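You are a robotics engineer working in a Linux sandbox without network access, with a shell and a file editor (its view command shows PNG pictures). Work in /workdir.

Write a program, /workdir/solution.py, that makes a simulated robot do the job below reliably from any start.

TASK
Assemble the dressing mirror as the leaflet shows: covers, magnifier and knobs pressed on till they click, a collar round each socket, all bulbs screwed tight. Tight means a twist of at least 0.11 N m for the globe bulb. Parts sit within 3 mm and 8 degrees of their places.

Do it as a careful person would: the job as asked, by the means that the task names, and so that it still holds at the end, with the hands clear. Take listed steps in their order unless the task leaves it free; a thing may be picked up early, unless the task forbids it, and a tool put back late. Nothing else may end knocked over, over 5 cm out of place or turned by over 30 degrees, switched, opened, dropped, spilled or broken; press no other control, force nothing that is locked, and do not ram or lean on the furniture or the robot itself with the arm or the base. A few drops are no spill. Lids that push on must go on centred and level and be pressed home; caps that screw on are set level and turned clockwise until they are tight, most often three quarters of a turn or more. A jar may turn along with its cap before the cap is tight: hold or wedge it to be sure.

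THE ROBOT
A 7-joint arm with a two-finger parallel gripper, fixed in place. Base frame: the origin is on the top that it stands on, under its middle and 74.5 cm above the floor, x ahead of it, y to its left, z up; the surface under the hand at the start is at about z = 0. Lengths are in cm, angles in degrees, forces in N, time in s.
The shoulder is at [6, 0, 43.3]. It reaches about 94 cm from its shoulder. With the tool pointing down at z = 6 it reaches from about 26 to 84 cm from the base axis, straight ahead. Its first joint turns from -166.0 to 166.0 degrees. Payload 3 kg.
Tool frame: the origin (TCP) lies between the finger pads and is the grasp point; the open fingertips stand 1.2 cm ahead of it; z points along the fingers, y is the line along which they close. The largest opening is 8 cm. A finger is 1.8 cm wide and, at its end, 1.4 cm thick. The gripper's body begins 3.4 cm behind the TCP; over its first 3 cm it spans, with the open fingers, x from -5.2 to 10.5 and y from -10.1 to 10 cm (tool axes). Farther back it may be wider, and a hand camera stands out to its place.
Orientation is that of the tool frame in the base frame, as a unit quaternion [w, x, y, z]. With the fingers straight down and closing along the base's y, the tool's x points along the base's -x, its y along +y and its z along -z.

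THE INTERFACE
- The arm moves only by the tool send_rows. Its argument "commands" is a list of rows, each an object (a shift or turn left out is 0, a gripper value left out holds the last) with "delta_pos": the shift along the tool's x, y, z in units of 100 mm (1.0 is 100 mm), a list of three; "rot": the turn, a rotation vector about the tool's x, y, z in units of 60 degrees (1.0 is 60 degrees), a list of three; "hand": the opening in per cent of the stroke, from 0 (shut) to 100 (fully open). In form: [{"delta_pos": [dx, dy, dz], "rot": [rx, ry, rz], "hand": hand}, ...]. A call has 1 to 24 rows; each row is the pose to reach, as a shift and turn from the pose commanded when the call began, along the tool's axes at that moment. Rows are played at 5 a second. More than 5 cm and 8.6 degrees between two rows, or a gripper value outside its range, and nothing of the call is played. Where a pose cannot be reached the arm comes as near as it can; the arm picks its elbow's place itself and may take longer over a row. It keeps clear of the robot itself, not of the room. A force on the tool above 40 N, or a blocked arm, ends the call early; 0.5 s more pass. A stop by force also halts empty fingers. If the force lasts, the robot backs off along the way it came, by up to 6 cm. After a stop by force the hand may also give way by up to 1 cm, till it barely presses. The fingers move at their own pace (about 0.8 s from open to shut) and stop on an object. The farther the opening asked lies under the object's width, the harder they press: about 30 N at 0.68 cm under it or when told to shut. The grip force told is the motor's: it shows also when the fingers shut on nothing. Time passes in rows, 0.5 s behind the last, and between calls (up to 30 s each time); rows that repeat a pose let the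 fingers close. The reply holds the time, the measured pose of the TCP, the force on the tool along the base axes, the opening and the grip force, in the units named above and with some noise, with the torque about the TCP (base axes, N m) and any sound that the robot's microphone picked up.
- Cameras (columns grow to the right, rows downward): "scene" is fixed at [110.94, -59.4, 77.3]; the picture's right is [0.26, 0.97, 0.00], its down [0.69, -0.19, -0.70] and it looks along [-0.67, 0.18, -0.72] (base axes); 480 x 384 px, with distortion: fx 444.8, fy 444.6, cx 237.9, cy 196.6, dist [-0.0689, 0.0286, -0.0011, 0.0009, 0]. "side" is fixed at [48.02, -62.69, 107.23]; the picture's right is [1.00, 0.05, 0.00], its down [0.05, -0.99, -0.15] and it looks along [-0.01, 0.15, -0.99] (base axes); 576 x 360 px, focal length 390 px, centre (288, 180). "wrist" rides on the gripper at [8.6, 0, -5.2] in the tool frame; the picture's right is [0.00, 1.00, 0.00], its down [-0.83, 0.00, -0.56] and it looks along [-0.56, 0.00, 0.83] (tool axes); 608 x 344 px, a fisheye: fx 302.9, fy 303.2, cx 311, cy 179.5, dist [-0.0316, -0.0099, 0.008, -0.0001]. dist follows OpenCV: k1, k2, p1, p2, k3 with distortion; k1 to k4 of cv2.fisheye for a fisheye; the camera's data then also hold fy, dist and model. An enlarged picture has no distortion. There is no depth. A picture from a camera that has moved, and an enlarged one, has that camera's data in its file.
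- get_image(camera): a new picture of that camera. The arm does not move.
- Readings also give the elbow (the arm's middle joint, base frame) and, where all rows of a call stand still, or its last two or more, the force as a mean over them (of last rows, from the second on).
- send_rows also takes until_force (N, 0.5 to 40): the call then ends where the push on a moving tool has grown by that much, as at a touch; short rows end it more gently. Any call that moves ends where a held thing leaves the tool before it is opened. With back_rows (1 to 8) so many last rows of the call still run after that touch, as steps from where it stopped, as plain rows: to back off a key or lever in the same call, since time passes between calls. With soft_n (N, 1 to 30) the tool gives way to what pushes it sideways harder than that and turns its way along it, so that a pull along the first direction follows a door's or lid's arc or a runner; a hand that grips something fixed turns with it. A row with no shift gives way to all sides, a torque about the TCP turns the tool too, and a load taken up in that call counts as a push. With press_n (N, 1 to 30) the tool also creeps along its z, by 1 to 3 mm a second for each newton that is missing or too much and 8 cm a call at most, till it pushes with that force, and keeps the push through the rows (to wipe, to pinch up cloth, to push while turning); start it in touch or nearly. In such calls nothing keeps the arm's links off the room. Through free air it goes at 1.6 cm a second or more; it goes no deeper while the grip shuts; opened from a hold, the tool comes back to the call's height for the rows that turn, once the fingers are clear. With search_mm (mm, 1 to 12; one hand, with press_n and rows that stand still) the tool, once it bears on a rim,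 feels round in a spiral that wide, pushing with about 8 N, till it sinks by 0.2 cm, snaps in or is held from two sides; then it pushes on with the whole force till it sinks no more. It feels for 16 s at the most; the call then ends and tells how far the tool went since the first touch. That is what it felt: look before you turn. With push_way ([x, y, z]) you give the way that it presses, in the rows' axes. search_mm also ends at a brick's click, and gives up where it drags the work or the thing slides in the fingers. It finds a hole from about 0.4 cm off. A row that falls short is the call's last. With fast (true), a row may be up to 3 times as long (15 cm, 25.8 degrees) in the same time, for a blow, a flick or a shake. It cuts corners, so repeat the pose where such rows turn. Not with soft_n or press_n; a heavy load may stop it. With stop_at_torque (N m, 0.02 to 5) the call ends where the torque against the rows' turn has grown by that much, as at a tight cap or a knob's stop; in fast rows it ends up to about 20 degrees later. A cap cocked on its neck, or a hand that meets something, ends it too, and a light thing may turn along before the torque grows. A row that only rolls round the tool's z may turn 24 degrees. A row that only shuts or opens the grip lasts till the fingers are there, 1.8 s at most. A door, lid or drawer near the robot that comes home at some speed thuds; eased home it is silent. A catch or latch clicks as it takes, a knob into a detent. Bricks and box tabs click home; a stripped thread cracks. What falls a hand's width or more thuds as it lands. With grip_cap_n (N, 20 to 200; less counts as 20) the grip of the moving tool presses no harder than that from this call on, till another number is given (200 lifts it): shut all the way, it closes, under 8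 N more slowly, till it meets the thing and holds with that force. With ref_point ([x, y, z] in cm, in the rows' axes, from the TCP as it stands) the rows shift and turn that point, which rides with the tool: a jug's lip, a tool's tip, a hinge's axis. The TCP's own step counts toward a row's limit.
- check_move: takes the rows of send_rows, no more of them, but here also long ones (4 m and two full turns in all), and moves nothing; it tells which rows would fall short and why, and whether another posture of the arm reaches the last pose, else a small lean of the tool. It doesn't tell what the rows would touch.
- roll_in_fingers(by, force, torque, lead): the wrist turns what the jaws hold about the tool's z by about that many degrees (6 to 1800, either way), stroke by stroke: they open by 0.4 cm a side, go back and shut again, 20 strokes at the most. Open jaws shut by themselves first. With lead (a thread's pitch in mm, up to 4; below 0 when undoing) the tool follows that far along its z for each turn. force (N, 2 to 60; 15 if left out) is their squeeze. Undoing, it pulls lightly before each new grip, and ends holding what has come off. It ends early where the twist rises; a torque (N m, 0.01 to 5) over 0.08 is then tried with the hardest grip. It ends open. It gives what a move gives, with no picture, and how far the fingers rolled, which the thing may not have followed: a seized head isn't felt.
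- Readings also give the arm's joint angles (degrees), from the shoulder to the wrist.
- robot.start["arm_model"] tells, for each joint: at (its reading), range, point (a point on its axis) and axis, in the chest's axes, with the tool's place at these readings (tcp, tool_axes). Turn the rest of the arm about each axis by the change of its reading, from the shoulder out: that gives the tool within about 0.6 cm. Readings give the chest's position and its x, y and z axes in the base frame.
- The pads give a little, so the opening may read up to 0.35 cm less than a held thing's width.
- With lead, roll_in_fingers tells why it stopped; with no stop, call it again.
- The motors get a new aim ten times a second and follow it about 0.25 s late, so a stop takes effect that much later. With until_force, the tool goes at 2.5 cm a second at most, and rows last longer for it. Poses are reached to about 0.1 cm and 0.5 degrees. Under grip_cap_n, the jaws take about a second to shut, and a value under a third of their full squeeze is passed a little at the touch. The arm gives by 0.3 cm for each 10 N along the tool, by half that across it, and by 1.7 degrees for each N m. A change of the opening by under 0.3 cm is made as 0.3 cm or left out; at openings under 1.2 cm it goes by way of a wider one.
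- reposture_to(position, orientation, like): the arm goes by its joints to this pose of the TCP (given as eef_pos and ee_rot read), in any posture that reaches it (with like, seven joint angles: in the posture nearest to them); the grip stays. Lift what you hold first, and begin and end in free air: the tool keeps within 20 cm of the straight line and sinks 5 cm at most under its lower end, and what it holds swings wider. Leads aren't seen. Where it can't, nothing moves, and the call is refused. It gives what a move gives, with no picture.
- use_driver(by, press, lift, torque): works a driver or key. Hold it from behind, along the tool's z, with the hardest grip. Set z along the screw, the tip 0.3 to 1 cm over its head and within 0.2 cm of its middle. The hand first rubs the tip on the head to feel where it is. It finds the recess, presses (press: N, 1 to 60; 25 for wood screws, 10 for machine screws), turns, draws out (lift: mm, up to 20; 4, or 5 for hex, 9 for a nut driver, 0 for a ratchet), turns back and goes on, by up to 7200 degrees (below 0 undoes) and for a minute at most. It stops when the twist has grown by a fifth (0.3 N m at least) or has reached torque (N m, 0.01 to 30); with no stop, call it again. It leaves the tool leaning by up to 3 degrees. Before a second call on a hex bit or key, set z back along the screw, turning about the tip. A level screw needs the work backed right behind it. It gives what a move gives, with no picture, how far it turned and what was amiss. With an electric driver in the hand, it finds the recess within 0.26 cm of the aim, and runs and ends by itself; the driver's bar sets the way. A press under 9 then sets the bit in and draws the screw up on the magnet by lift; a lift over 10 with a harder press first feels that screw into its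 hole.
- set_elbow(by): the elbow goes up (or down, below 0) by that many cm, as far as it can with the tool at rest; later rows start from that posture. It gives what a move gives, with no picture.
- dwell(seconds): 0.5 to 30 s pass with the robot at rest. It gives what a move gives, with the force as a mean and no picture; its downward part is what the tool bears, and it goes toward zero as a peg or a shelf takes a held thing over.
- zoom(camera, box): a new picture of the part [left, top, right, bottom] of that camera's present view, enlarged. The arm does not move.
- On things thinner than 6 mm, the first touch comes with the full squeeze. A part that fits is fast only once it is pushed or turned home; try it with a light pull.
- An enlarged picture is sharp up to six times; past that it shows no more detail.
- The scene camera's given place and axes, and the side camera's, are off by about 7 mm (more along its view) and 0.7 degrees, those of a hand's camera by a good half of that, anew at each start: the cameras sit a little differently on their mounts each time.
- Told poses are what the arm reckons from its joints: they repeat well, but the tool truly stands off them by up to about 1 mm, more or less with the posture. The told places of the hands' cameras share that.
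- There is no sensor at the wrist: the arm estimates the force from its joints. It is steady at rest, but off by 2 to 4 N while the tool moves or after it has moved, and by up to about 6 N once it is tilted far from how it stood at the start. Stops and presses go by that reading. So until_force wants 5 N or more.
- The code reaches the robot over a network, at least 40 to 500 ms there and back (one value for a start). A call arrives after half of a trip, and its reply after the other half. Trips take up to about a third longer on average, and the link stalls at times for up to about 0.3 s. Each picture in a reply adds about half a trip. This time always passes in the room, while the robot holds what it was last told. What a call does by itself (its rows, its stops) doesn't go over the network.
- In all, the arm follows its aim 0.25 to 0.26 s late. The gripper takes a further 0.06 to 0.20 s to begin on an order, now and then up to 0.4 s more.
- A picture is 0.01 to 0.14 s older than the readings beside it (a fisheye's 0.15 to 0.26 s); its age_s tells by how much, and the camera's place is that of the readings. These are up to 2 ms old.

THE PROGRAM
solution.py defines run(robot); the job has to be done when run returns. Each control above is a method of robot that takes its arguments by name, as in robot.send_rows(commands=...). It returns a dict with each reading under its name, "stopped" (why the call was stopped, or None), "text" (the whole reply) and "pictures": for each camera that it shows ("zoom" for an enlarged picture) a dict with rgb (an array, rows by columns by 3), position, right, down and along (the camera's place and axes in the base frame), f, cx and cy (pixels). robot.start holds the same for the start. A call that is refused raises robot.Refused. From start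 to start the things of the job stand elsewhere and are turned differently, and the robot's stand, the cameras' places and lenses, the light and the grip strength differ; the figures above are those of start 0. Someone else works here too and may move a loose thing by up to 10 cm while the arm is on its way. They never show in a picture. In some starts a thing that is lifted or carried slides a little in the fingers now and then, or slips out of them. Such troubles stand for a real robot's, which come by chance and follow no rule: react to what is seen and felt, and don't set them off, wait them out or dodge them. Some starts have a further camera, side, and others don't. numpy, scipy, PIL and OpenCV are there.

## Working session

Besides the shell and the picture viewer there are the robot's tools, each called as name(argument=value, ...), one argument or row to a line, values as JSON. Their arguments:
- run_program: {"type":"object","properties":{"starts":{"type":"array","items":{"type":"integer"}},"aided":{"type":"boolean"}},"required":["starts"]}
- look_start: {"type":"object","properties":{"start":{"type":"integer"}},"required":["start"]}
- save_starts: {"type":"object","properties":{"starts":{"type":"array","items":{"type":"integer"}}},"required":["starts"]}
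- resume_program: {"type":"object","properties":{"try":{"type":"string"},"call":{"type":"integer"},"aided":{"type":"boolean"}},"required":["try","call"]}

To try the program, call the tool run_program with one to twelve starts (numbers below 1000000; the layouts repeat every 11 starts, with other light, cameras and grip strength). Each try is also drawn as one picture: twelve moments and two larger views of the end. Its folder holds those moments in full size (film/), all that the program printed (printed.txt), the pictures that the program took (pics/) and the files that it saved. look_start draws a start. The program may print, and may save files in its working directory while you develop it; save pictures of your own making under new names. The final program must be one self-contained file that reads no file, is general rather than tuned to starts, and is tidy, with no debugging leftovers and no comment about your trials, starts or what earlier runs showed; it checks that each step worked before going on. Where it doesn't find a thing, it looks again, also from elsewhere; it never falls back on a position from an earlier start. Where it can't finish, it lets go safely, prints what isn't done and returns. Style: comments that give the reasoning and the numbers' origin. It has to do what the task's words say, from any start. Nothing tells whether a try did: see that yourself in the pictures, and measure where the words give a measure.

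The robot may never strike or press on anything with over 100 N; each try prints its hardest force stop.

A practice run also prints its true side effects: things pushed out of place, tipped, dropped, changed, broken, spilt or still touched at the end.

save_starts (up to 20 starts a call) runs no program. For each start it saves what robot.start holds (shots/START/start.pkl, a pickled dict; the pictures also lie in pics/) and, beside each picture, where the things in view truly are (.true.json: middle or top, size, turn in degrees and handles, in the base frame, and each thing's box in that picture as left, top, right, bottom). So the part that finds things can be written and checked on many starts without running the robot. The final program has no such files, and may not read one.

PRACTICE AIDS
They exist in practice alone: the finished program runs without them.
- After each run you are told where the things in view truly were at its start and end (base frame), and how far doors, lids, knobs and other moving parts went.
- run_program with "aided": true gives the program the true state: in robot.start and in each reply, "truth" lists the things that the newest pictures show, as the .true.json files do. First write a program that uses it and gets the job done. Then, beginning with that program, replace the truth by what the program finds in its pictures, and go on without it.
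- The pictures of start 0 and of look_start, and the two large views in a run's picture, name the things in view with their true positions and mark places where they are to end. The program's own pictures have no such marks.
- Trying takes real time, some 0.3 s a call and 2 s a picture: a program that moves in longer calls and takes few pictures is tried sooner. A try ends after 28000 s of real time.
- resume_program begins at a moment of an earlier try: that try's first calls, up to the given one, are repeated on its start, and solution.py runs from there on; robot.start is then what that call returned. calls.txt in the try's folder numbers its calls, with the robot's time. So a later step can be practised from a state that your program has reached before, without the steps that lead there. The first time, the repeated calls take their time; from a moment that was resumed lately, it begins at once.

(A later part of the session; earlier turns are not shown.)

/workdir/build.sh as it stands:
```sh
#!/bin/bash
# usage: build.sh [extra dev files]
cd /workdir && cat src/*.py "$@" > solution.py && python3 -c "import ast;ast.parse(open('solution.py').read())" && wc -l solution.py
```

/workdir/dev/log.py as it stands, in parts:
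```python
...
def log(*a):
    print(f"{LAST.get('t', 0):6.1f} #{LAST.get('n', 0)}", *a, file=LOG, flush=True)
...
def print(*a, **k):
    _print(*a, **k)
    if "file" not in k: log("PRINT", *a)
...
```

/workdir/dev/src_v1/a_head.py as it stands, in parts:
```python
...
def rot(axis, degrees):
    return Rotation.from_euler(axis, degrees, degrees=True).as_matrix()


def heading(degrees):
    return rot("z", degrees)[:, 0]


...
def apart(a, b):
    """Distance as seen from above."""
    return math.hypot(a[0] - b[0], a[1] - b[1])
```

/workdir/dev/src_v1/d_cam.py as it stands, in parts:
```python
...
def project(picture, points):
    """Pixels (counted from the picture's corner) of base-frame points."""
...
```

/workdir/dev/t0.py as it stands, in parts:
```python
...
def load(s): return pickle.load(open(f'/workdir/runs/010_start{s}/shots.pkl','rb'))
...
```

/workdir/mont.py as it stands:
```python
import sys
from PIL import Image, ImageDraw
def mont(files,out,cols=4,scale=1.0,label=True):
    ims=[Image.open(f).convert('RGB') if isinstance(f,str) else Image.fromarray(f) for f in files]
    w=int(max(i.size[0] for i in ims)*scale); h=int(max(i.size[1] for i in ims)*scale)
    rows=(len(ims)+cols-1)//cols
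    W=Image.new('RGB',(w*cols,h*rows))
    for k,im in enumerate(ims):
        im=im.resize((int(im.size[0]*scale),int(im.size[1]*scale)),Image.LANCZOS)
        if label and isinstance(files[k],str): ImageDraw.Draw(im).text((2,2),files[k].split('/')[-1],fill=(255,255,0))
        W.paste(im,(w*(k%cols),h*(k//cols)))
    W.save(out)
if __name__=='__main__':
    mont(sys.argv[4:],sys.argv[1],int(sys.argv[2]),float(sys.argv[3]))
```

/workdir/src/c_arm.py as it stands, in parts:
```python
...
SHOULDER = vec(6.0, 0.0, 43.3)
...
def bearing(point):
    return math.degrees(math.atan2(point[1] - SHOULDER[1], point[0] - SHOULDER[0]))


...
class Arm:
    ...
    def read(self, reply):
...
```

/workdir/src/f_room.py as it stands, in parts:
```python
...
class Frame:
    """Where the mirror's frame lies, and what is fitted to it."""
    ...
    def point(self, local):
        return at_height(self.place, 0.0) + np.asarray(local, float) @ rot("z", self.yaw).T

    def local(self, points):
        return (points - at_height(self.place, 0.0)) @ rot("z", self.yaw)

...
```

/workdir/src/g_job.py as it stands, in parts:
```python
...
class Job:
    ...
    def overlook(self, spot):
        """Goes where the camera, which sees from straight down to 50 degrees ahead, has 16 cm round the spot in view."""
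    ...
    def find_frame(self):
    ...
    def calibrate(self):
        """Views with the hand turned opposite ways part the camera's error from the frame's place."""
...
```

run_program(
  starts=[0,3,6,9],
  aided=true,
)

```text
start 0: the program ran to its end; ended at 1153 s after 493 calls; force stops 0; side effects: pressed on wally- with the arm or base; picture: runs/018_start0/film.png
truly, at the start (base frame, cm): dressing mirror frame middle [43.2, -38.5, 2.3], turned 0.0 degrees; socket collar middle [8.5, -36.3, 1.6], turned 0.0 degrees; socket collar middle [16.0, -36.3, 1.6], turned 0.0 degrees; socket collar middle [23.5, -36.3, 1.6], turned 0.0 degrees; socket collar middle [8.5, -29.7, 1.6], turned 0.0 degrees; socket collar middle [16.0, -29.7, 1.6], turned 0.0 degrees; socket collar middle [23.5, -29.7, 1.6], turned 0.0 degrees; globe bulb middle [65.5, -45.9, 4.5], turned -13.0 degrees; globe bulb middle [75.2, -48.0, 4.5], turned -13.0 degrees; globe bulb middle [67.2, -38.1, 4.5], turned -13.0 degrees; globe bulb middle [77.0, -40.2, 4.5], turned -13.0 degrees; globe bulb middle [68.9, -30.3, 4.5], turned -13.0 degrees; globe bulb middle [78.7, -32.4, 4.5], turned -13.0 degrees; dimmer knob middle [7.0, -42.7, 1.6], turned 0.0 degrees; dimmer knob middle [12.5, -42.7, 1.6], turned 0.0 degrees; screw cover middle [9.0, -48.0, 1.4], turned 0.0 degrees
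truly, at the end (base frame, cm): dressing mirror frame middle [43.2, -38.5, 2.3], turned 0.0 degrees; socket collar middle [8.5, -36.3, 1.6], turned 0.0 degrees; socket collar middle [16.0, -36.3, 1.6], turned 0.0 degrees; socket collar middle [23.5, -36.3, 1.6], turned 0.0 degrees; socket collar middle [8.5, -29.7, 1.6], turned 0.0 degrees; socket collar middle [16.0, -29.7, 1.6], turned 0.0 degrees; socket collar middle [23.5, -29.7, 1.6], turned 0.0 degrees; globe bulb middle [65.5, -45.9, 4.5], turned -13.0 degrees; globe bulb middle [75.2, -48.0, 4.5], turned -13.0 degrees; globe bulb middle [67.2, -38.1, 4.5], turned -13.0 degrees; globe bulb middle [77.0, -40.2, 4.5], turned -13.0 degrees; globe bulb middle [68.9, -30.3, 4.5], turned -13.0 degrees; globe bulb middle [78.7, -32.4, 4.5], turned -13.0 degrees; dimmer knob middle [7.0, -42.7, 1.6], turned 0.0 degrees; dimmer knob middle [12.5, -42.7, 1.6], turned 0.0 degrees; screw cover middle [38.2, -29.9, 3.8], turned 0.0 degrees
Trying again: forced drop.
Trying again: the cover is not where it was seen.
Trying again: the arm was stopped on its way.
Trying again: the cover is not where it was seen.
Trying again: the arm was stopped on its way.
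Trying again: the arm was stopped on its way.
Trying again: the arm was stopped on its way.
Trying again: the arm was stopped on its way.
Trying again: the arm was stopped on its way.
Trying again: the arm was stopped on its way.
Stopped: a cover could not be fitted.
Not fitted: 1 x cover, 1 x magnifier, 2 x knob, 6 x collar, 6 x bulb
real 1266 sim 1152.5

start 3: the program ran to its end; ended at 275 s after 174 calls; force stops 0; side effects: none; picture: runs/018_start3/film.png
truly, at the start (base frame, cm): dressing mirror frame middle [51.0, 18.9, 2.3], turned 48.0 degrees; socket collar middle [31.0, -11.4, 1.6], turned 43.0 degrees; socket collar middle [36.5, -6.3, 1.6], turned 43.0 degrees; socket collar middle [42.0, -1.2, 1.6], turned 43.0 degrees; socket collar middle [26.5, -6.6, 1.6], turned 43.0 degrees; socket collar middle [32.0, -1.5, 1.6], turned 43.0 degrees; socket collar middle [37.5, 3.6, 1.6], turned 43.0 degrees; globe bulb middle [75.3, 24.3, 4.5], turned 47.0 degrees; globe bulb middle [82.1, 31.7, 4.5], turned 47.0 degrees; globe bulb middle [69.4, 29.8, 4.5], turned 47.0 degrees; globe bulb middle [76.2, 37.1, 4.5], turned 47.0 degrees; globe bulb middle [63.5, 35.2, 4.5], turned 47.0 degrees; globe bulb middle [70.3, 42.5, 4.5], turned 47.0 degrees; dimmer knob middle [34.3, -17.2, 1.6], turned 43.0 degrees; dimmer knob middle [38.3, -13.4, 1.6], turned 43.0 degrees; screw cover middle [39.3, -19.7, 1.4], turned 43.0 degrees
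truly, at the end (base frame, cm): dressing mirror frame middle [51.1, 18.7, 2.3], turned 48.0 degrees; socket collar middle [31.0, -11.4, 1.6], turned 43.0 degrees; socket collar middle [36.5, -6.3, 1.6], turned 43.0 degrees; socket collar middle [42.0, -1.2, 1.6], turned 43.0 degrees; socket collar middle [26.5, -6.6, 1.6], turned 43.0 degrees; socket collar middle [32.0, -1.5, 1.6], turned 43.0 degrees; socket collar middle [37.5, 3.6, 1.6], turned 43.0 degrees; globe bulb middle [75.3, 24.3, 4.5], turned 47.0 degrees; globe bulb middle [82.1, 31.7, 4.5], turned 47.0 degrees; globe bulb middle [69.4, 29.8, 4.5], turned 47.0 degrees; globe bulb middle [76.2, 37.1, 4.5], turned 47.0 degrees; globe bulb middle [63.5, 35.2, 4.5], turned 47.0 degrees; globe bulb middle [70.3, 42.5, 4.5], turned 47.0 degrees; dimmer knob middle [34.3, -17.2, 1.6], turned 43.0 degrees; dimmer knob middle [38.3, -13.4, 1.6], turned 43.0 degrees; screw cover middle [48.0, 28.1, 3.8], turned 39.0 degrees
Trying again: forced drop.
Trying again: the fingers cannot get at the magnifier.
Trying again: the fingers cannot get at the magnifier.
Trying again: the fingers cannot get at the magnifier.
Trying again: the fingers cannot get at the magnifier.
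Trying again: the fingers cannot get at the magnifier.
Trying again: the fingers cannot get at the magnifier.
Trying again: the fingers cannot get at the magnifier.
Stopped: a magnifier could not be fitted.
Not fitted: 1 x magnifier, 2 x knob, 6 x collar, 6 x bulb
real 301 sim 274.8

start 6: the program ran to its end; ended at 558 s after 393 calls; force stops 0; side effects: none; picture: runs/018_start6/film.png
truly, at the start (base frame, cm): dressing mirror frame middle [44.6, -33.3, 2.3], turned 6.0 degrees; socket collar middle [8.5, -31.3, 1.6], turned 0.0 degrees; socket collar middle [16.0, -31.3, 1.6], turned 0.0 degrees; socket collar middle [23.5, -31.3, 1.6], turned 0.0 degrees; socket collar middle [8.5, -24.7, 1.6], turned 0.0 degrees; socket collar middle [16.0, -24.7, 1.6], turned 0.0 degrees; socket collar middle [23.5, -24.7, 1.6], turned 0.0 degrees; globe bulb middle [71.8, -43.7, 4.5], turned 12.0 degrees; globe bulb middle [81.6, -41.7, 4.5], turned 12.0 degrees; globe bulb middle [70.2, -35.8, 4.5], turned 12.0 degrees; globe bulb middle [80.0, -33.9, 4.5], turned 12.0 degrees; globe bulb middle [68.6, -28.0, 4.5], turned 12.0 degrees; globe bulb middle [78.4, -26.0, 4.5], turned 12.0 degrees; dimmer knob middle [7.0, -37.7, 1.6], turned 0.0 degrees; dimmer knob middle [12.5, -37.7, 1.6], turned 0.0 degrees; screw cover middle [9.0, -43.0, 1.4], turned 0.0 degrees
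truly, at the end (base frame, cm): dressing mirror frame middle [44.6, -33.4, 2.3], turned 6.0 degrees; socket collar middle [34.1, -34.4, 3.6], turned 0.0 degrees; socket collar middle [54.3, -24.6, 3.6], turned -1.0 degrees; socket collar middle [55.9, -40.1, 3.6], turned 0.0 degrees; socket collar middle [33.4, -26.6, 3.6], turned 0.0 degrees; socket collar middle [34.9, -42.2, 3.6], turned 6.0 degrees; socket collar middle [55.1, -32.4, 3.6], turned 0.0 degrees; globe bulb middle [71.8, -43.7, 4.5], turned 12.0 degrees; globe bulb middle [81.6, -41.7, 4.5], turned 12.0 degrees; globe bulb middle [70.2, -35.8, 4.5], turned 12.0 degrees; globe bulb middle [80.0, -33.9, 4.5], turned 12.0 degrees; globe bulb middle [68.6, -28.0, 4.5], turned 12.0 degrees; globe bulb middle [78.4, -26.0, 4.5], turned 12.0 degrees; dimmer knob middle [51.2, -41.3, 3.6], turned -1.0 degrees; dimmer knob middle [39.7, -42.5, 3.6], turned 0.0 degrees; screw cover middle [48.8, -24.3, 3.8], turned -1.0 degrees
Trying again: forced drop.
Trying again: forced drop.
Trying again: the collar is not in the fingers.
Trying again: forced drop.
Trying again: forced drop.
Not fitted: 6 x bulb
real 578 sim 557.8

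start 9: the program ran to its end; ended at 402 s after 229 calls; force stops 0; side effects: none; picture: runs/018_start9/film.png
truly, at the start (base frame, cm): dressing mirror frame middle [43.8, -31.1, 2.3], turned 4.0 degrees; socket collar middle [8.5, -31.3, 1.6], turned 0.0 degrees; socket collar middle [16.0, -31.3, 1.6], turned 0.0 degrees; socket collar middle [23.5, -31.3, 1.6], turned 0.0 degrees; socket collar middle [8.5, -24.7, 1.6], turned 0.0 degrees; socket collar middle [16.0, -24.7, 1.6], turned 0.0 degrees; socket collar middle [23.5, -24.7, 1.6], turned 0.0 degrees; globe bulb middle [68.2, -45.8, 4.5], turned -3.0 degrees; globe bulb middle [78.2, -46.4, 4.5], turned -3.0 degrees; globe bulb middle [68.7, -37.8, 4.5], turned -3.0 degrees; globe bulb middle [78.6, -38.4, 4.5], turned -3.0 degrees; globe bulb middle [69.1, -29.8, 4.5], turned -3.0 degrees; globe bulb middle [79.1, -30.5, 4.5], turned -3.0 degrees; dimmer knob middle [7.0, -37.7, 1.6], turned 0.0 degrees; dimmer knob middle [12.5, -37.7, 1.6], turned 0.0 degrees; screw cover middle [9.0, -43.0, 1.4], turned 0.0 degrees
truly, at the end (base frame, cm): dressing mirror frame middle [43.8, -31.0, 2.3], turned 4.0 degrees; socket collar middle [8.5, -31.3, 1.6], turned 0.0 degrees; socket collar middle [16.0, -31.3, 1.6], turned 0.0 degrees; socket collar middle [23.5, -31.3, 1.6], turned 0.0 degrees; socket collar middle [8.5, -24.7, 1.6], turned 0.0 degrees; socket collar middle [16.0, -24.7, 1.6], turned 0.0 degrees; socket collar middle [23.5, -24.7, 1.6], turned 0.0 degrees; globe bulb middle [68.2, -45.8, 4.5], turned -3.0 degrees; globe bulb middle [78.2, -46.4, 4.5], turned -3.0 degrees; globe bulb middle [68.7, -37.8, 4.5], turned -3.0 degrees; globe bulb middle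 [78.6, -38.4, 4.5], turned -3.0 degrees; globe bulb middle [69.1, -29.8, 4.5], turned -3.0 degrees; globe bulb middle [79.1, -30.5, 4.5], turned -3.0 degrees; dimmer knob middle [7.0, -37.7, 1.6], turned 0.0 degrees; dimmer knob middle [12.5, -37.7, 1.6], turned 0.0 degrees; screw cover middle [21.7, -41.6, 2.7], turned 0.0 degrees
Trying again: forced drop.
Trying again: forced drop.
Trying again: the arm was stopped on its way.
Trying again: the arm was stopped on its way.
Trying again: the arm was stopped on its way.
Trying again: the arm was stopped on its way.
Trying again: the arm was stopped on its way.
Trying again: the arm was stopped on its way.
Trying again: the arm was stopped on its way.
Stopped: a cover could not be fitted.
Not fitted: 1 x cover, 1 x magnifier, 2 x knob, 6 x collar, 6 x bulb
real 415 sim 401.9
```

```bash
cd /workdir && for s in 0 3 9; do echo "== $s"; awk '/FORCED/{f=1} f' runs/018_start$s/log.txt | grep -vE "adjust|until_force|grip_cap|repo" | awk '/check:/{c++; if(c>3) next} !/check:/{c=0} {print}' | cut -c1-230 | head -38; done
```

```text
== 0
  74.6 #40 FORCED DROP cover [-6.89  6.04  9.01]
  74.6 #40 PRINT Trying again: forced drop.
  81.2 #48 survey [ 36.21 -32.53] bul71 bul71 bul63 bul43 bul42 bul41 col64 col64 col58 col52 kno71 kno67 cov47 mag40 col52 col48 cov49^?
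  89.0 #51 seated cover [-0.02  0.05 -0.31] 0.12
  89.0 #51 PLAN cover r 45.2 NONE
 101.2 #57 examine cover [ 32.8  -38.53   3.27] fit 0.0 tilt 8 moved [-0.3  -2.28  0.46]
 111.5 #63 hunt cover []
 111.5 #63 survey [ 33.03 -36.22] bul71 bul71 bul63 bul43 bul42 bul41 col64 col64 col58 col52 kno71 kno67 cov47 mag58 col53 col51
 111.5 #63 PRINT Trying again: the cover is not where it was seen.
 126.3 #67 seated cover [-0.02  0.05 -0.33] 0.1
 133.1 #73 hunt cover []
 133.1 #73 survey [ 13.19 -50.5 ] bul71 bul71 bul63 bul43 bul42 bul41 col64 col58 col53 mag55 col64 col61 col56 kno70 kno69 cov36
 148.8 #79 hunt cover []
 148.8 #79 survey [ 13.16 -26.5 ] bul71 bul71 bul63 bul43 bul42 bul41 mag55 kno70 kno69 cov36 col65 col64 col62 col60 col54 col51
 148.8 #80 PLAN cover r 48.0 lean 0 turn 0 tilt 0
 162.6 #82 close cover [  9.01 -47.98   0.8 ] 0.67 moved [ 0.23 -0.02  0.  ]
 162.6 #83 PLAN cover r 48.1 lean 0 turn 0 tilt 0
 172.5 #87 held [0.02 0.   1.54] joints [ -19.   69.  -56.  126.   91.   51. -140.]
 180.1 #92 grip [-0.03  0.01  0.01 -2.41  0.07] [0.43 0.45] 
 183.0 #93 lined (-5.0, 8.6, 3.2) turn 0 lean 0.0 seat pose [ 38.24 -29.89   4.74] off [ 0.06 -0.  ] joints [ 24.  56. -54. 136.  86.  42. -98.]
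 193.1 #98 pressed 0.12/10 0.03/17 -0.23/18* -0.22/3* F [-0.8 -0.6  3.1]
 199.0 #103 seated cover [-0.07 -0.01  0.11] 0.42
 205.7 #109 hunt cover []
 205.7 #109 survey [ 13.29 -50.56] bul71 bul71 bul63 bul43 bul42 bul41 col65 col64 col51 mag57 col58 col54 col54 kno65 kno65
 219.2 #115 hunt cover []
 219.2 #115 survey [ 13.22 -26.56] bul71 bul71 bul63 bul43 bul42 bul41 mag57 kno65 kno65 col65 col64 col62 col59 col54 col50
 233.7 #121 hunt cover []
 233.7 #121 survey [ 43.25 -38.48] bul71 bul71 bul63 bul43 bul42 bul41 mag57 kno65 kno65 col65 col64 col62 col59 col54 col50
 248.5 #127 hunt cover []
 248.5 #127 survey [ -4.75 -38.61] bul71 bul71 bul63 bul43 bul42 bul41 mag57 kno65 col65 col64 col59 col54 col52 col48 kno71
 262.9 #133 hunt cover []
 262.9 #133 survey [ 43.32 -62.48] bul71 bul71 bul63 bul43 bul42 bul41 mag57 kno65 col65 col64 col59 col54 col52 col48 kno71
 276.8 #139 hunt cover []
 276.8 #139 survey [ 13.33 -68.56] bul71 bul71 bul63 bul43 bul42 bul41 mag57 kno65 col65 col64 col59 col54 col52 col48 kno71
 292.5 #145 hunt cover []
 292.5 #145 survey [ 71.25 -38.4 ] mag57 kno65 col65 col64 col59 col54 col52 col48 kno71 bul73 bul71 bul60 bul42 bul41 bul41
 305.5 #147     send {} p [ 46.95 -25.69  26.11] F [0.4 0.9 1.9] w 7.98 ff 0.0  stopped in row 9: the arm was blocked (upper arm on something outside); the commanded pose is now the measured one  
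 305.5 #147 PRINT Trying again: the arm was stopped on its way.
== 3
 137.0 #95 FORCED DROP magnifier [ -9.54 -13.04   8.07]
 137.0 #95 PRINT Trying again: forced drop.
 142.2 #103 hunt magnifier [(array([52.25,  0.97,  2.86]), 0.49, 59)]
 142.2 #103 survey [54.39  2.83] bul76 bul76 bul55 bul51 bul45 bul43 col66 col66 col66 col63 kno74 kno68 col67 col52 mag49^?
 149.8 #106 seated magnifier [0.01 0.04 0.04] -0.02
 149.8 #107 PLAN magnifier r 45.9 lean 19 turn -91 tilt -59
 160.5 #113 examine magnifier [52.02  1.53  2.08] fit 0.5 tilt 58 moved [ 0.18  0.18 -0.44]
 160.5 #113 PLAN magnifier r 46.0 NONE
 160.5 #113 PRINT Trying again: the fingers cannot get at the magnifier.
 168.2 #117 seated magnifier [-0.04  0.01 -0.04] -0.02
 168.2 #117 PLAN magnifier r 46.0 NONE
 177.3 #123 examine magnifier [52.04  1.55  2.12] fit 0.58 tilt 59 moved [0.02 0.02 0.03]
 177.3 #123 PLAN magnifier r 46.1 NONE
 177.3 #123 PRINT Trying again: the fingers cannot get at the magnifier.
 185.0 #127 seated magnifier [ 0.02  0.02 -0.06] -0.03
 185.0 #127 PLAN magnifier r 46.1 NONE
 195.8 #133 examine magnifier [52.03  1.55  2.06] fit 0.58 tilt 58 moved [-0.01  0.01 -0.05]
 195.8 #133 PLAN magnifier r 46.1 NONE
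 195.8 #133 PRINT Trying again: the fingers cannot get at the magnifier.
 203.5 #137 seated magnifier [-0.01 -0.01  0.04] -0.02
 203.5 #137 PLAN magnifier r 46.1 NONE
 214.2 #143 examine magnifier [52.02  1.53  2.09] fit 0.6 tilt 59 moved [-0.01 -0.02  0.03]
 214.2 #143 PLAN magnifier r 46.0 NONE
 214.2 #143 PRINT Trying again: the fingers cannot get at the magnifier.
 222.2 #147 seated magnifier [0.01 0.01 0.07] -0.03
 222.2 #147 PLAN magnifier r 46.0 NONE
 232.9 #153 examine magnifier [52.02  1.53  2.12] fit 0.6 tilt 59 moved [-0.    0.    0.03]
 232.9 #153 PLAN magnifier r 46.0 NONE
 232.9 #153 PRINT Trying again: the fingers cannot get at the magnifier.
 240.6 #157 seated magnifier [-0.03  0.01  0.26] -0.02
 240.6 #157 PLAN magnifier r 46.0 NONE
 251.3 #163 examine magnifier [52.03  1.55  2.1 ] fit 0.6 tilt 59 moved [ 0.01  0.02 -0.02]
 251.3 #163 PLAN magnifier r 46.1 NONE
 251.3 #163 PRINT Trying again: the fingers cannot get at the magnifier.
 259.0 #167 seated magnifier [0.01 0.08 0.15] -0.02
 259.0 #167 PLAN magnifier r 46.1 NONE
 269.7 #173 examine magnifier [52.02  1.52  2.12] fit 0.6 tilt 59 moved [-0.01 -0.03  0.01]
 269.7 #173 PLAN magnifier r 46.0 NONE
== 9
  57.2 #40 FORCED DROP cover [-4.98  8.63  9.25]
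  57.2 #40 PRINT Trying again: forced drop.
  62.8 #48 hunt cover [(array([ 37.87, -22.82,   4.4 ]), 0.4, 53)]
  62.8 #48 hunt bulb []
  62.8 #48 survey [ 38.16 -22.8 ] bul74 bul73 bul60 bul49 bul46 mag59 col69 col69 col62 col59 kno74 kno71 cov47 col64 col50 cov40^?
  74.5 #51 seated cover [-0.33 -0.06  0.5 ] 0.45
  74.5 #52 PLAN cover r 39.4 lean 0 turn 0 tilt 0
  77.1 #54 close cover [ 37.78 -22.8    3.7 ] 0.36 moved [-0.37  0.    0.  ]
  77.1 #55 PLAN cover r 39.1 lean 0 turn 0 tilt 0
  84.8 #59 held [-0.01  0.    1.53] joints [-27.  28.  -2. 151.  30.   1. -62.]
  88.7 #64 grip [-0.39 -0.    0.33 -0.76 -0.1 ] [0.29 0.52] SLID
  90.4 #65 lined (-5.0, 8.6, 3.2) turn 0 lean -0.8 seat pose [ 37.81 -22.82   5.06] off [0.01 0.03] joints [-25.  28.  -4. 151.  29.   3. -62.]
  98.7 #70 pressed 0.13/9 0.10/17 -0.01/24* -0.01/2* F [-1.2  2.4  1.9]
 103.7 #75 seated cover [-0.1  -0.04  0.12] 0.51
 103.7 #76 PLAN cover r 43.1 lean 0 turn 0 tilt 0
 108.3 #78 close cover [  8.94 -42.98   0.8 ] 0.7 moved [0.13 0.   0.  ]
 108.3 #79 PLAN cover r 43.1 lean 0 turn 0 tilt 0
 116.2 #83 held [0.04 0.   1.57] joints [ -81.   36.   -1.  142.   18.    2. -104.]
 118.3 #85 FORCED DROP cover [-18.44  -7.87   7.89]
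 118.3 #85 PRINT Trying again: forced drop.
 123.7 #93 hunt cover []
 123.7 #93 hunt bulb []
 123.7 #93 survey [ 25.93 -40.14] bul74 bul73 bul60 bul49 bul46 col69 col62 col59 kno71 mag61 col69 col68 col54 kno64
 136.4 #96 seated cover [-0.1   0.41 -0.19] 0.16
 139.0 #99 seated cover [-0.04  0.   -0.41] 0.08
 143.7 #102 seated cover [ 0.07 -0.12 -0.2 ] 0.15
 149.2 #108 hunt cover []
 149.2 #108 hunt bulb []
 149.2 #108 survey [ 14.7  -45.11] bul74 bul73 bul60 bul49 bul46 col69 col62 col68 mag59 col67 col66 col57 kno74 kno71
 149.2 #109    check: would fall short: row 8, 9, 10, 11 (row 8: joint 4 at its end (1 is at the shoulder); short by 0.5 cm and 0.0 
 161.8 #115 hunt cover []
 161.8 #115 hunt bulb []
 161.8 #115 survey [ 13.01 -21.17] bul74 bul73 bul60 bul49 bul46 mag59 kno74 kno71 col70 col69 col67 col56 col54 col53
 173.9 #121 hunt cover []
 173.9 #121 hunt bulb []
 173.9 #121 survey [ 43.78 -31.02] bul74 bul73 bul60 bul49 bul46 mag59 kno74 kno71 col70 col69 col67 col56 col54 col53
 186.8 #127 hunt cover []
 186.8 #127 hunt bulb []
```

View /workdir/runs/018_start0/film.png

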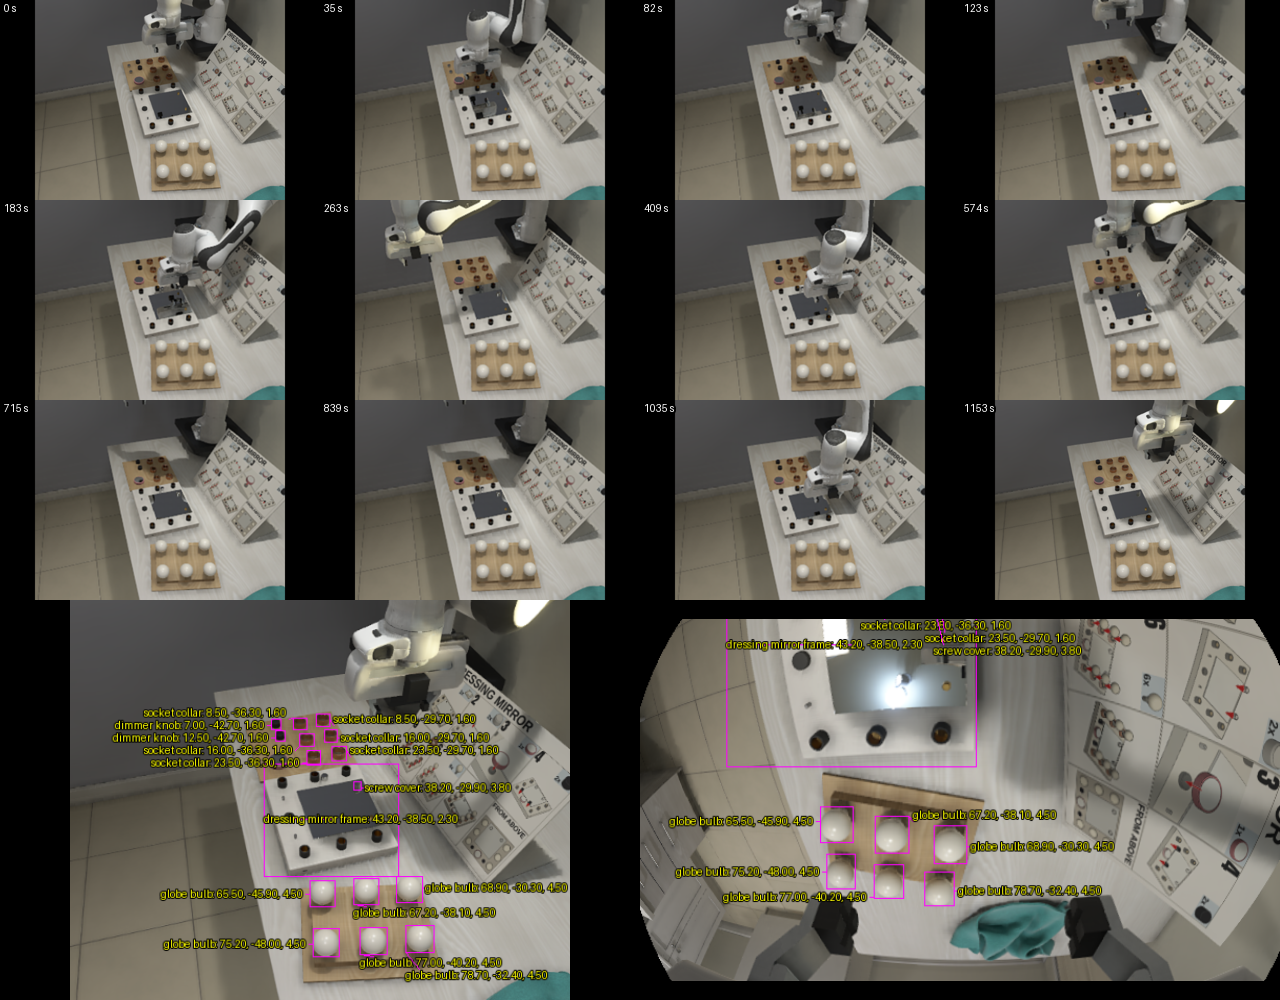

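```bash
cd /workdir && grep -E "repo|blocked" runs/018_start0/log.txt | cut -c1-60,250-420 | head -8; echo; grep -E "blocked" runs/018_start0/log.txt | cut -c1-200 | head -4; awk '$1>186' runs/018_start9/log.txt | grep -vE "hunt|adjust|seated" | cut -c1-250 | head -14; for r in 016_start12 016_start14 016_start18 016_start21 018_start6; do echo $r; grep -oE "joints \[.*" runs/$r/log.txt | tr -d '[].' | awk '{printf "%s/%s/%s ",$2,$3,$4} END{print ""}'; done; python3 - <<'E'
import pickle
s=pickle.load(open('shots/0/start.pkl','rb')); print(s['arm_model'])
E
```

```text
 305.5 #147     send {} p [ 46.95 -25.69  26.11] F [0.4 0.9 
 306.8 #148     send {} p [ 46.92 -25.89  26.77] F [-0.3 -0.
 313.6 #150     repo {'position': [43.21003560107351, -43.45.0, 130.0, 0.0, 40.0, np.float64(-49.580803738425516)]} p [ 43.23 -43.42  34.04] F [-0.4 -0.3  0.5] w 7.98 ff 0.0    
 404.3 #186     repo {'position': [43.20546911652783, -43.48 0.0, 130.0, 0.0, 40.0, np.float64(-49.55102930552755)]} p [ 43.22 -43.5   34.03] F [0.7 2.1 1.7] w 7.98 ff 0.1    
 520.4 #234     send {} p [ 48.8  -27.89  26.28] F [-0.7  1.
 528.9 #237     repo {'position': [43.12458842549087, -43.480.0, 130.0, 0.0, 40.0, np.float64(-49.68405753503788)]} p [ 43.11 -43.47  33.96] F [-0.4  0.   1.2] w 7.98 ff 0.1    
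 644.4 #285     send {} p [ 48.71 -27.87  26.23] F [-1.2  2.
 653.3 #288     repo {'position': [43.15713858401378, -43.520.0, 130.0, 0.0, 40.0, np.float64(-49.630289639315436)]} p [ 43.15 -43.51  34.08] F [-0.7 -1.1  1.6] w 7.98 ff 0.0    

 305.5 #147     send {} p [ 46.95 -25.69  26.11] F [0.4 0.9 1.9] w 7.98 ff 0.0  stopped in row 9: the arm was blocked (upper arm on something outside); the commanded pose is now the measured one  
 306.8 #148     send {} p [ 46.92 -25.89  26.77] F [-0.3 -0.3  0.1] w 7.98 ff 0.1  stopped in row 2: the arm was blocked; the commanded pose is now the measured one  
 520.4 #234     send {} p [ 48.8  -27.89  26.28] F [-0.7  1.6  1.1] w 7.98 ff 0.0  stopped in row 8: the arm was blocked (upper arm on something outside); the commanded pose is now the measured one  
 644.4 #285     send {} p [ 48.71 -27.87  26.23] F [-1.2  2.   1.8] w 7.98 ff 0.1  stopped in row 8: the arm was blocked (upper arm on something outside); the commanded pose is now the measured one  
 186.8 #127 survey [ -4.1  -34.41] bul74 bul73 bul60 bul49 bul46 mag59 kno74 col70 col69 col67 col53 col60 col59 kno75
 199.2 #133 survey [ 45.48 -54.96] bul74 bul73 bul60 bul49 bul46 mag59 kno74 col70 col69 col67 col53 col60 col59 kno75
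 211.6 #139 survey [ 15.97 -63.06] bul74 bul73 bul60 bul49 bul46 mag59 kno74 col70 col69 col67 col53 col60 col59 kno75
 225.5 #145 survey [ 71.71 -29.04] bul60 mag59 kno74 col70 col69 col67 col53 col60 col59 kno75 bul74 bul74 bul49 bul46
 237.5 #151 survey [42.23 -9.08] bul60 mag59 kno74 col70 col69 col67 col53 col60 col59 kno75 bul74 bul74 bul49 bul46 cov48?
 237.5 #151 PLAN cover r 24.1 NONE
 244.3 #152     send {} p [34.32 -9.31 25.85] F [ 0.5  1.4 -0.9] w 7.95 ff 0.1  stopped in row 1: the arm was blocked (upper arm on something outside); the commanded pose is now the measured one  
 244.3 #152 PRINT Trying again: the arm was stopped on its way.
 246.3 #153     send {} p [34.26 -9.35 26.2 ] F [0.3 0.4 0. ] w 7.95 ff 0.1  stopped in row 2: the arm was blocked (upper arm on something outside); the commanded pose is now the measured one  
 253.5 #155     repo {'position': [44.110029236498505, -35.98008312164996, 34.059852285407345], 'orientation': [np.float64(0.0), np.float64(-0.03530910703844199), np.float64(0.9993764390659546), np.float64(0.0)], 'like': [-43.35326757696007, 10.0, 0.
 256.7 #158 PLAN cover r 24.1 NONE
 263.5 #159     send {} p [32.08  2.17 29.02] F [-1.4  0.7 -1.8] w 7.95 ff 0.1   SHORT 
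 263.5 #159 PRINT Trying again: the arm was stopped on its way.
 273.9 #163     repo {'position': [44.109185195662164, -35.996208702066106, 33.98104258986506], 'orientation': [np.float64(0.0), np.float64(-0.0353612278996907), np.float64(0.9993745962157663), np.float64(0.0)], 'like': [-43.383739513511664, 10.0, 0.
016_start12
-84/40/-5 -38/30/-4 -78/40/-6 -28/36/-8 -68/39/-5 -63/44/7 -82/37/-3 -50/40/-8 -89/37/-3 -41/48/-10 -69/34/0 -38/51/-10 -81/34/1 -32/45/-10 -70/33/4 -24/41/-10 -83/33/5 -54/38/-8 -92/34/1 -49/33/-6 -96/33/4 -45/29/-2 -16/58/-12 -41/22/-7 -26/62/-8 -50/26/-7 -33/69/-7 -55/32/-8 -19/71/-7 -50/35/14 -26/73/-6 -72/43/28 -32/79/-5 -85/52/37 
016_start14
-17/35/0 45/30/-6 -27/34/3 52/37/-14 -1/36/-3 15/38/-1 -23/33/7 28/35/-12 -35/33/10 37/44/-17 19/34/-16 33/47/-12 -17/33/10 42/44/-14 -18/36/19 53/42/-16 -39/36/20 -0/34/8 29/33/-13 -6/36/22 35/30/-8 -11/34/7 40/29/-1 53/56/-24 50/21/-12 29/56/-4 20/22/-2 21/62/-2 9/25/-1 32/71/3 32/35/2 25/68/4 12/38/13 20/72/4 -6/44/22 
016_start18
-73/39/-7 -31/31/-7 -81/39/-7 -21/37/-13 -64/38/-6 -57/42/2 -80/36/-2 -45/40/-12 -88/36/-2 -37/48/-14 -82/34/6 -34/52/-15 -91/34/16 -24/47/-17 -75/34/15 -15/43/-18 -93/34/8 -42/38/-17 -64/34/3 -38/33/-12 -110/36/23 -35/30/-6 -11/57/-22 -25/24/-16 -28/62/-10 -46/26/-9 -22/70/-8 -53/31/-9 -32/67/-11 -45/35/10 -26/73/-9 -52/39/9 -34/81/-2 -95/58/44 
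016_start21
-87/38/1 -46/30/-0 -84/38/-6 -39/36/0 -77/37/1 -75/45/18 -90/35/0 -62/40/1 -97/35/1 -53/47/1 -94/33/-2 -49/51/1 -82/33/-1 -43/45/0 -66/33/-2 -36/40/-0 -78/33/-4 -66/37/1 -72/34/-1 -60/32/0 -90/34/-7 -52/29/-0 -28/52/-2 -51/22/-1 -29/60/-7 -52/26/-5 -21/67/-6 -55/32/-8 -36/73/-6 -30/36/-6 -26/70/-6 -55/39/12 -31/78/-4 -85/52/36 
018_start6
-66/37/-6 -21/30/-8 -73/37/-5 -8/36/-16 -54/37/-6 -44/42/-3 -74/34/3 -31/41/-16 -85/34/4 -24/48/-18 -60/34/8 -19/52/-20 -70/36/23 -10/46/-21 -82/36/20 -61/34/7 -3/42/-20 -93/40/31 -52/38/-12 -26/40/-23 -66/35/-4 -95/35/20 -28/34/-15 -105/39/25 -62/34/9 -29/30/-4 
{'at': [-51.43, 0.1, -0.22, 148.57, -0.04, 31.47, -51.6], 'range': [[-164.0, 164.0], [-99.0, 99.0], [-164.0, 164.0], [6.0, 174.0], [-164.0, 164.0], [-33.0, 179.0], [-209.0, 119.0]], 'point': [[6.0, 0.0, 0.0], [6.0, 0.0, 0.0], [6.04, -0.04, 31.6], [11.15, -6.51, 31.59], [27.91, -27.7, 3.08], [27.91, -27.7, 3.08], [33.36, -34.58, -7.65]], 'axis': [[0.0, 0.0, 1.0], [0.7818, 0.6235, 0.0], [0.0011, -0.0014, 1.0], [0.7843, 0.6204, 0.0], [0.3226, -0.4078, -0.8542], [0.7839, 0.6209, -0.0003], [-0.0018, 0.0017, -1.0]], 'slides': [False, False, False, False, False, False, False], 'tcp': [33.34, -34.56, -17.65], 'tool_axes': [[-1.0, 0.0003, 0.0018], [0.0004, 1.0, 0.0017], [-0.0018, 0.0017, -1.0]]}
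```

```bash
cd /workdir && ls runs/018_start0/film runs/018_start9/film | head -40; ls runs/018_start0/pics | head -40 | tr '\n' ' '
```

```text
runs/018_start0/film:
00_0s.png
01_35s.png
02_82s.png
03_123s.png
04_183s.png
05_263s.png
06_409s.png
07_574s.png
08_715s.png
09_839s.png
10_1035s.png
11_1153s.png

runs/018_start9/film:
00_0s.png
01_30s.png
02_46s.png
03_75s.png
04_90s.png
05_118s.png
06_144s.png
07_187s.png
08_226s.png
09_285s.png
10_341s.png
11_402s.png
000_scene.json 000_scene.png 000_side.json 000_side.png 000_wrist.json 000_wrist.png 006_zoom.json 006_zoom.png 007_zoom.json 007_zoom.png 012_zoom.json 012_zoom.png 016_zoom.json 016_zoom.png 020_zoom.json 020_zoom.png 024_zoom.json 024_zoom.png 028_zoom.json 028_zoom.png 029_zoom.json 029_zoom.png 030_zoom.json 030_zoom.png 031_zoom.json 031_zoom.png 036_zoom.json 036_zoom.png 037_zoom.json 037_zoom.png 038_zoom.json 038_zoom.png 039_zoom.json 039_zoom.png 043_zoom.json 043_zoom.png 058_zoom.json 058_zoom.png 060_zoom.json 060_zoom.png 
```

```bash
cd /workdir && python3 - <<'E'
import cv2,numpy as np
ims=[cv2.imread(f) for f in ('runs/018_start0/pics/000_scene.png','runs/018_start3/pics/000_scene.png','runs/018_start0/film/07_574s.png')]
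ims=[cv2.resize(i,(480,384)) for i in ims]
cv2.imwrite('pics/x1.png',np.hstack(ims))
E
cat runs/018_start3/pics/000_scene.json | tr -d ' \n'; echo; cat runs/018_start0/pics/000_scene.json | tr -d ' \n'
```

```text
{"position":[121.19,15.76,78.21],"right":[-0.0226,0.9997,0.0],"down":[0.7222,0.0163,-0.6915],"along":[-0.6913,-0.0156,-0.7224],"f":404.7,"cx":237.9,"cy":196.6,"fy":404.5,"dist":[-0.0689,0.0286,-0.0011,0.0009,0],"model":"radial","age_s":0.039}
{"position":[110.94,-59.4,77.3],"right":[0.2577,0.9662,0.0],"down":[0.694,-0.1851,-0.6958],"along":[-0.6723,0.1793,-0.7183],"f":444.8,"cx":237.9,"cy":196.6,"fy":444.6,"dist":[-0.0689,0.0286,-0.0011,0.0009,0],"model":"radial","age_s":0.072}
```

View /workdir/pics/x1.png

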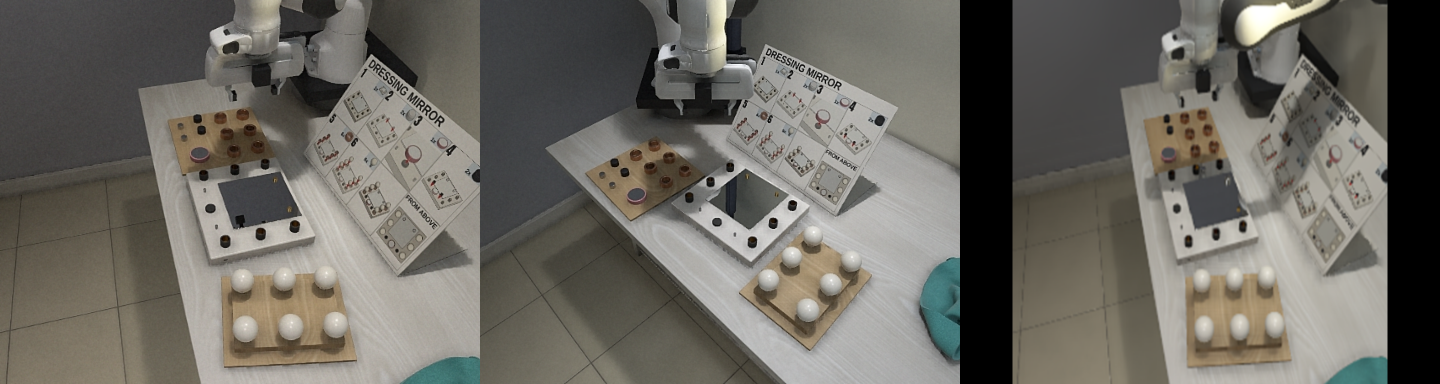

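```bash
cd /workdir && python3 - <<'E'
import cv2,numpy as np,json,pickle
exec(open('dev/t0.py').read())
out=[]
for s,place in ((0,(43.2,-38.5,0)),(3,(51,18.9,43)),(9,(43.8,-31.1,0))):
    p=dict(pickle.load(open(f'shots/{s}/start.pkl','rb'))['pictures']['scene']); im=cv2.resize(p['rgb'],None,fx=1.3,fy=1.3); F=Frame(place)
    print(s,F.local(SHOULDER))
    for y in (-20,40,50,60):
        for x in range(-60,70,2):
            u=project(p,F.point((x,y,0)))*1.3
            cv2.circle(im,(int(u[0]),int(u[1])),1,(255,0,0) if y!=50 else (0,255,0),-1)
    out.append(im)
mont(out,'pics/x1.png',3,0.85)
E
```

```text
0 [-37.2  38.5  43.3]
3 [-45.8   16.87  43.3 ]
9 [-37.8  31.1  43.3]
```

View /workdir/pics/x1.png

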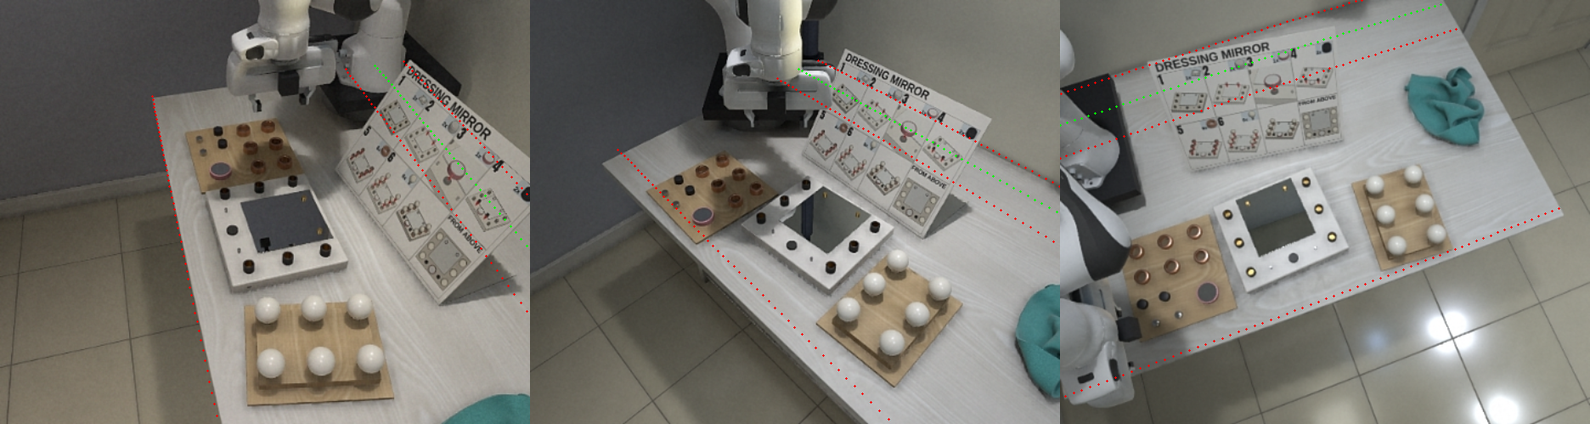

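```bash
cd /workdir && cat > dev/elbow.py <<'E'


def assemble(self):
    self.find_frame(); self.calibrate()
    def state(tag):
        r = LAST["r"]; e = np.array(r["elbow"]) - SHOULDER; b = bearing(self.arm.point)
        log(tag, "r", round(apart(self.arm.point, SHOULDER)), "b", round(b), "J", np.round(r["joint angles"]), "elbow out/left/up", e @ rot("z", b), "wall", round(float(e @ heading(self.frame.yaw + 90)), 1), "off", self.arm.point - self.arm.aim.point)
    state("start")
    for x, y in ((28, 0), (-28, 0), (-7, 6), (-30, -5), (-28, 12), (0, -5), (-48, -5), (28, -5), (0, 12), (-30, -5), (28, 20), (-20, 8)):
        if not self.overlook(self.frame.point((x, y, 0.0))): log("no view", x, y); continue
        state(f"at {x},{y}")
        out = self.arm.read(self.robot.set_elbow(by=15))
        state("   raised")
        if x == 28 and y == 0: log(out["text"][:300])
Job.assemble = assemble
E
./build.sh dev/log.py dev/elbow.py
```

```text
1378 solution.py
```

run_program(
  starts=[0],
  aided=true,
)

```text
start 0: the program ran to its end; ended at 124 s after 70 calls; force stops 0; side effects: none; picture: runs/019_start0/film.png
truly, at the start (base frame, cm): dressing mirror frame middle [43.2, -38.5, 2.3], turned 0.0 degrees; socket collar middle [8.5, -36.3, 1.6], turned 0.0 degrees; socket collar middle [16.0, -36.3, 1.6], turned 0.0 degrees; socket collar middle [23.5, -36.3, 1.6], turned 0.0 degrees; socket collar middle [8.5, -29.7, 1.6], turned 0.0 degrees; socket collar middle [16.0, -29.7, 1.6], turned 0.0 degrees; socket collar middle [23.5, -29.7, 1.6], turned 0.0 degrees; globe bulb middle [65.5, -45.9, 4.5], turned -13.0 degrees; globe bulb middle [75.2, -48.0, 4.5], turned -13.0 degrees; globe bulb middle [67.2, -38.1, 4.5], turned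 -13.0 degrees; globe bulb middle [77.0, -40.2, 4.5], turned -13.0 degrees; globe bulb middle [68.9, -30.3, 4.5], turned -13.0 degrees; globe bulb middle [78.7, -32.4, 4.5], turned -13.0 degrees; dimmer knob middle [7.0, -42.7, 1.6], turned 0.0 degrees; dimmer knob middle [12.5, -42.7, 1.6], turned 0.0 degrees; screw cover middle [9.0, -48.0, 1.4], turned 0.0 degrees
truly, at the end (base frame, cm): dressing mirror frame middle [43.2, -38.5, 2.3], turned 0.0 degrees; socket collar middle [8.5, -36.3, 1.6], turned 0.0 degrees; socket collar middle [16.0, -36.3, 1.6], turned 0.0 degrees; socket collar middle [23.5, -36.3, 1.6], turned 0.0 degrees; socket collar middle [8.5, -29.7, 1.6], turned 0.0 degrees; socket collar middle [16.0, -29.7, 1.6], turned 0.0 degrees; socket collar middle [23.5, -29.7, 1.6], turned 0.0 degrees; globe bulb middle [65.5, -45.9, 4.5], turned -13.0 degrees; globe bulb middle [75.2, -48.0, 4.5], turned -13.0 degrees; globe bulb middle [67.2, -38.1, 4.5], turned -13.0 degrees; globe bulb middle [77.0, -40.2, 4.5], turned -13.0 degrees; globe bulb middle [68.9, -30.3, 4.5], turned -13.0 degrees; globe bulb middle [78.7, -32.4, 4.5], turned -13.0 degrees; dimmer knob middle [7.0, -42.7, 1.6], turned 0.0 degrees; dimmer knob middle [12.5, -42.7, 1.6], turned 0.0 degrees; screw cover middle [9.0, -48.0, 1.4], turned 0.0 degrees
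Not fitted: 2 x cover, 1 x magnifier, 2 x knob, 6 x collar, 6 x bulb
real 89 sim 124.3
```

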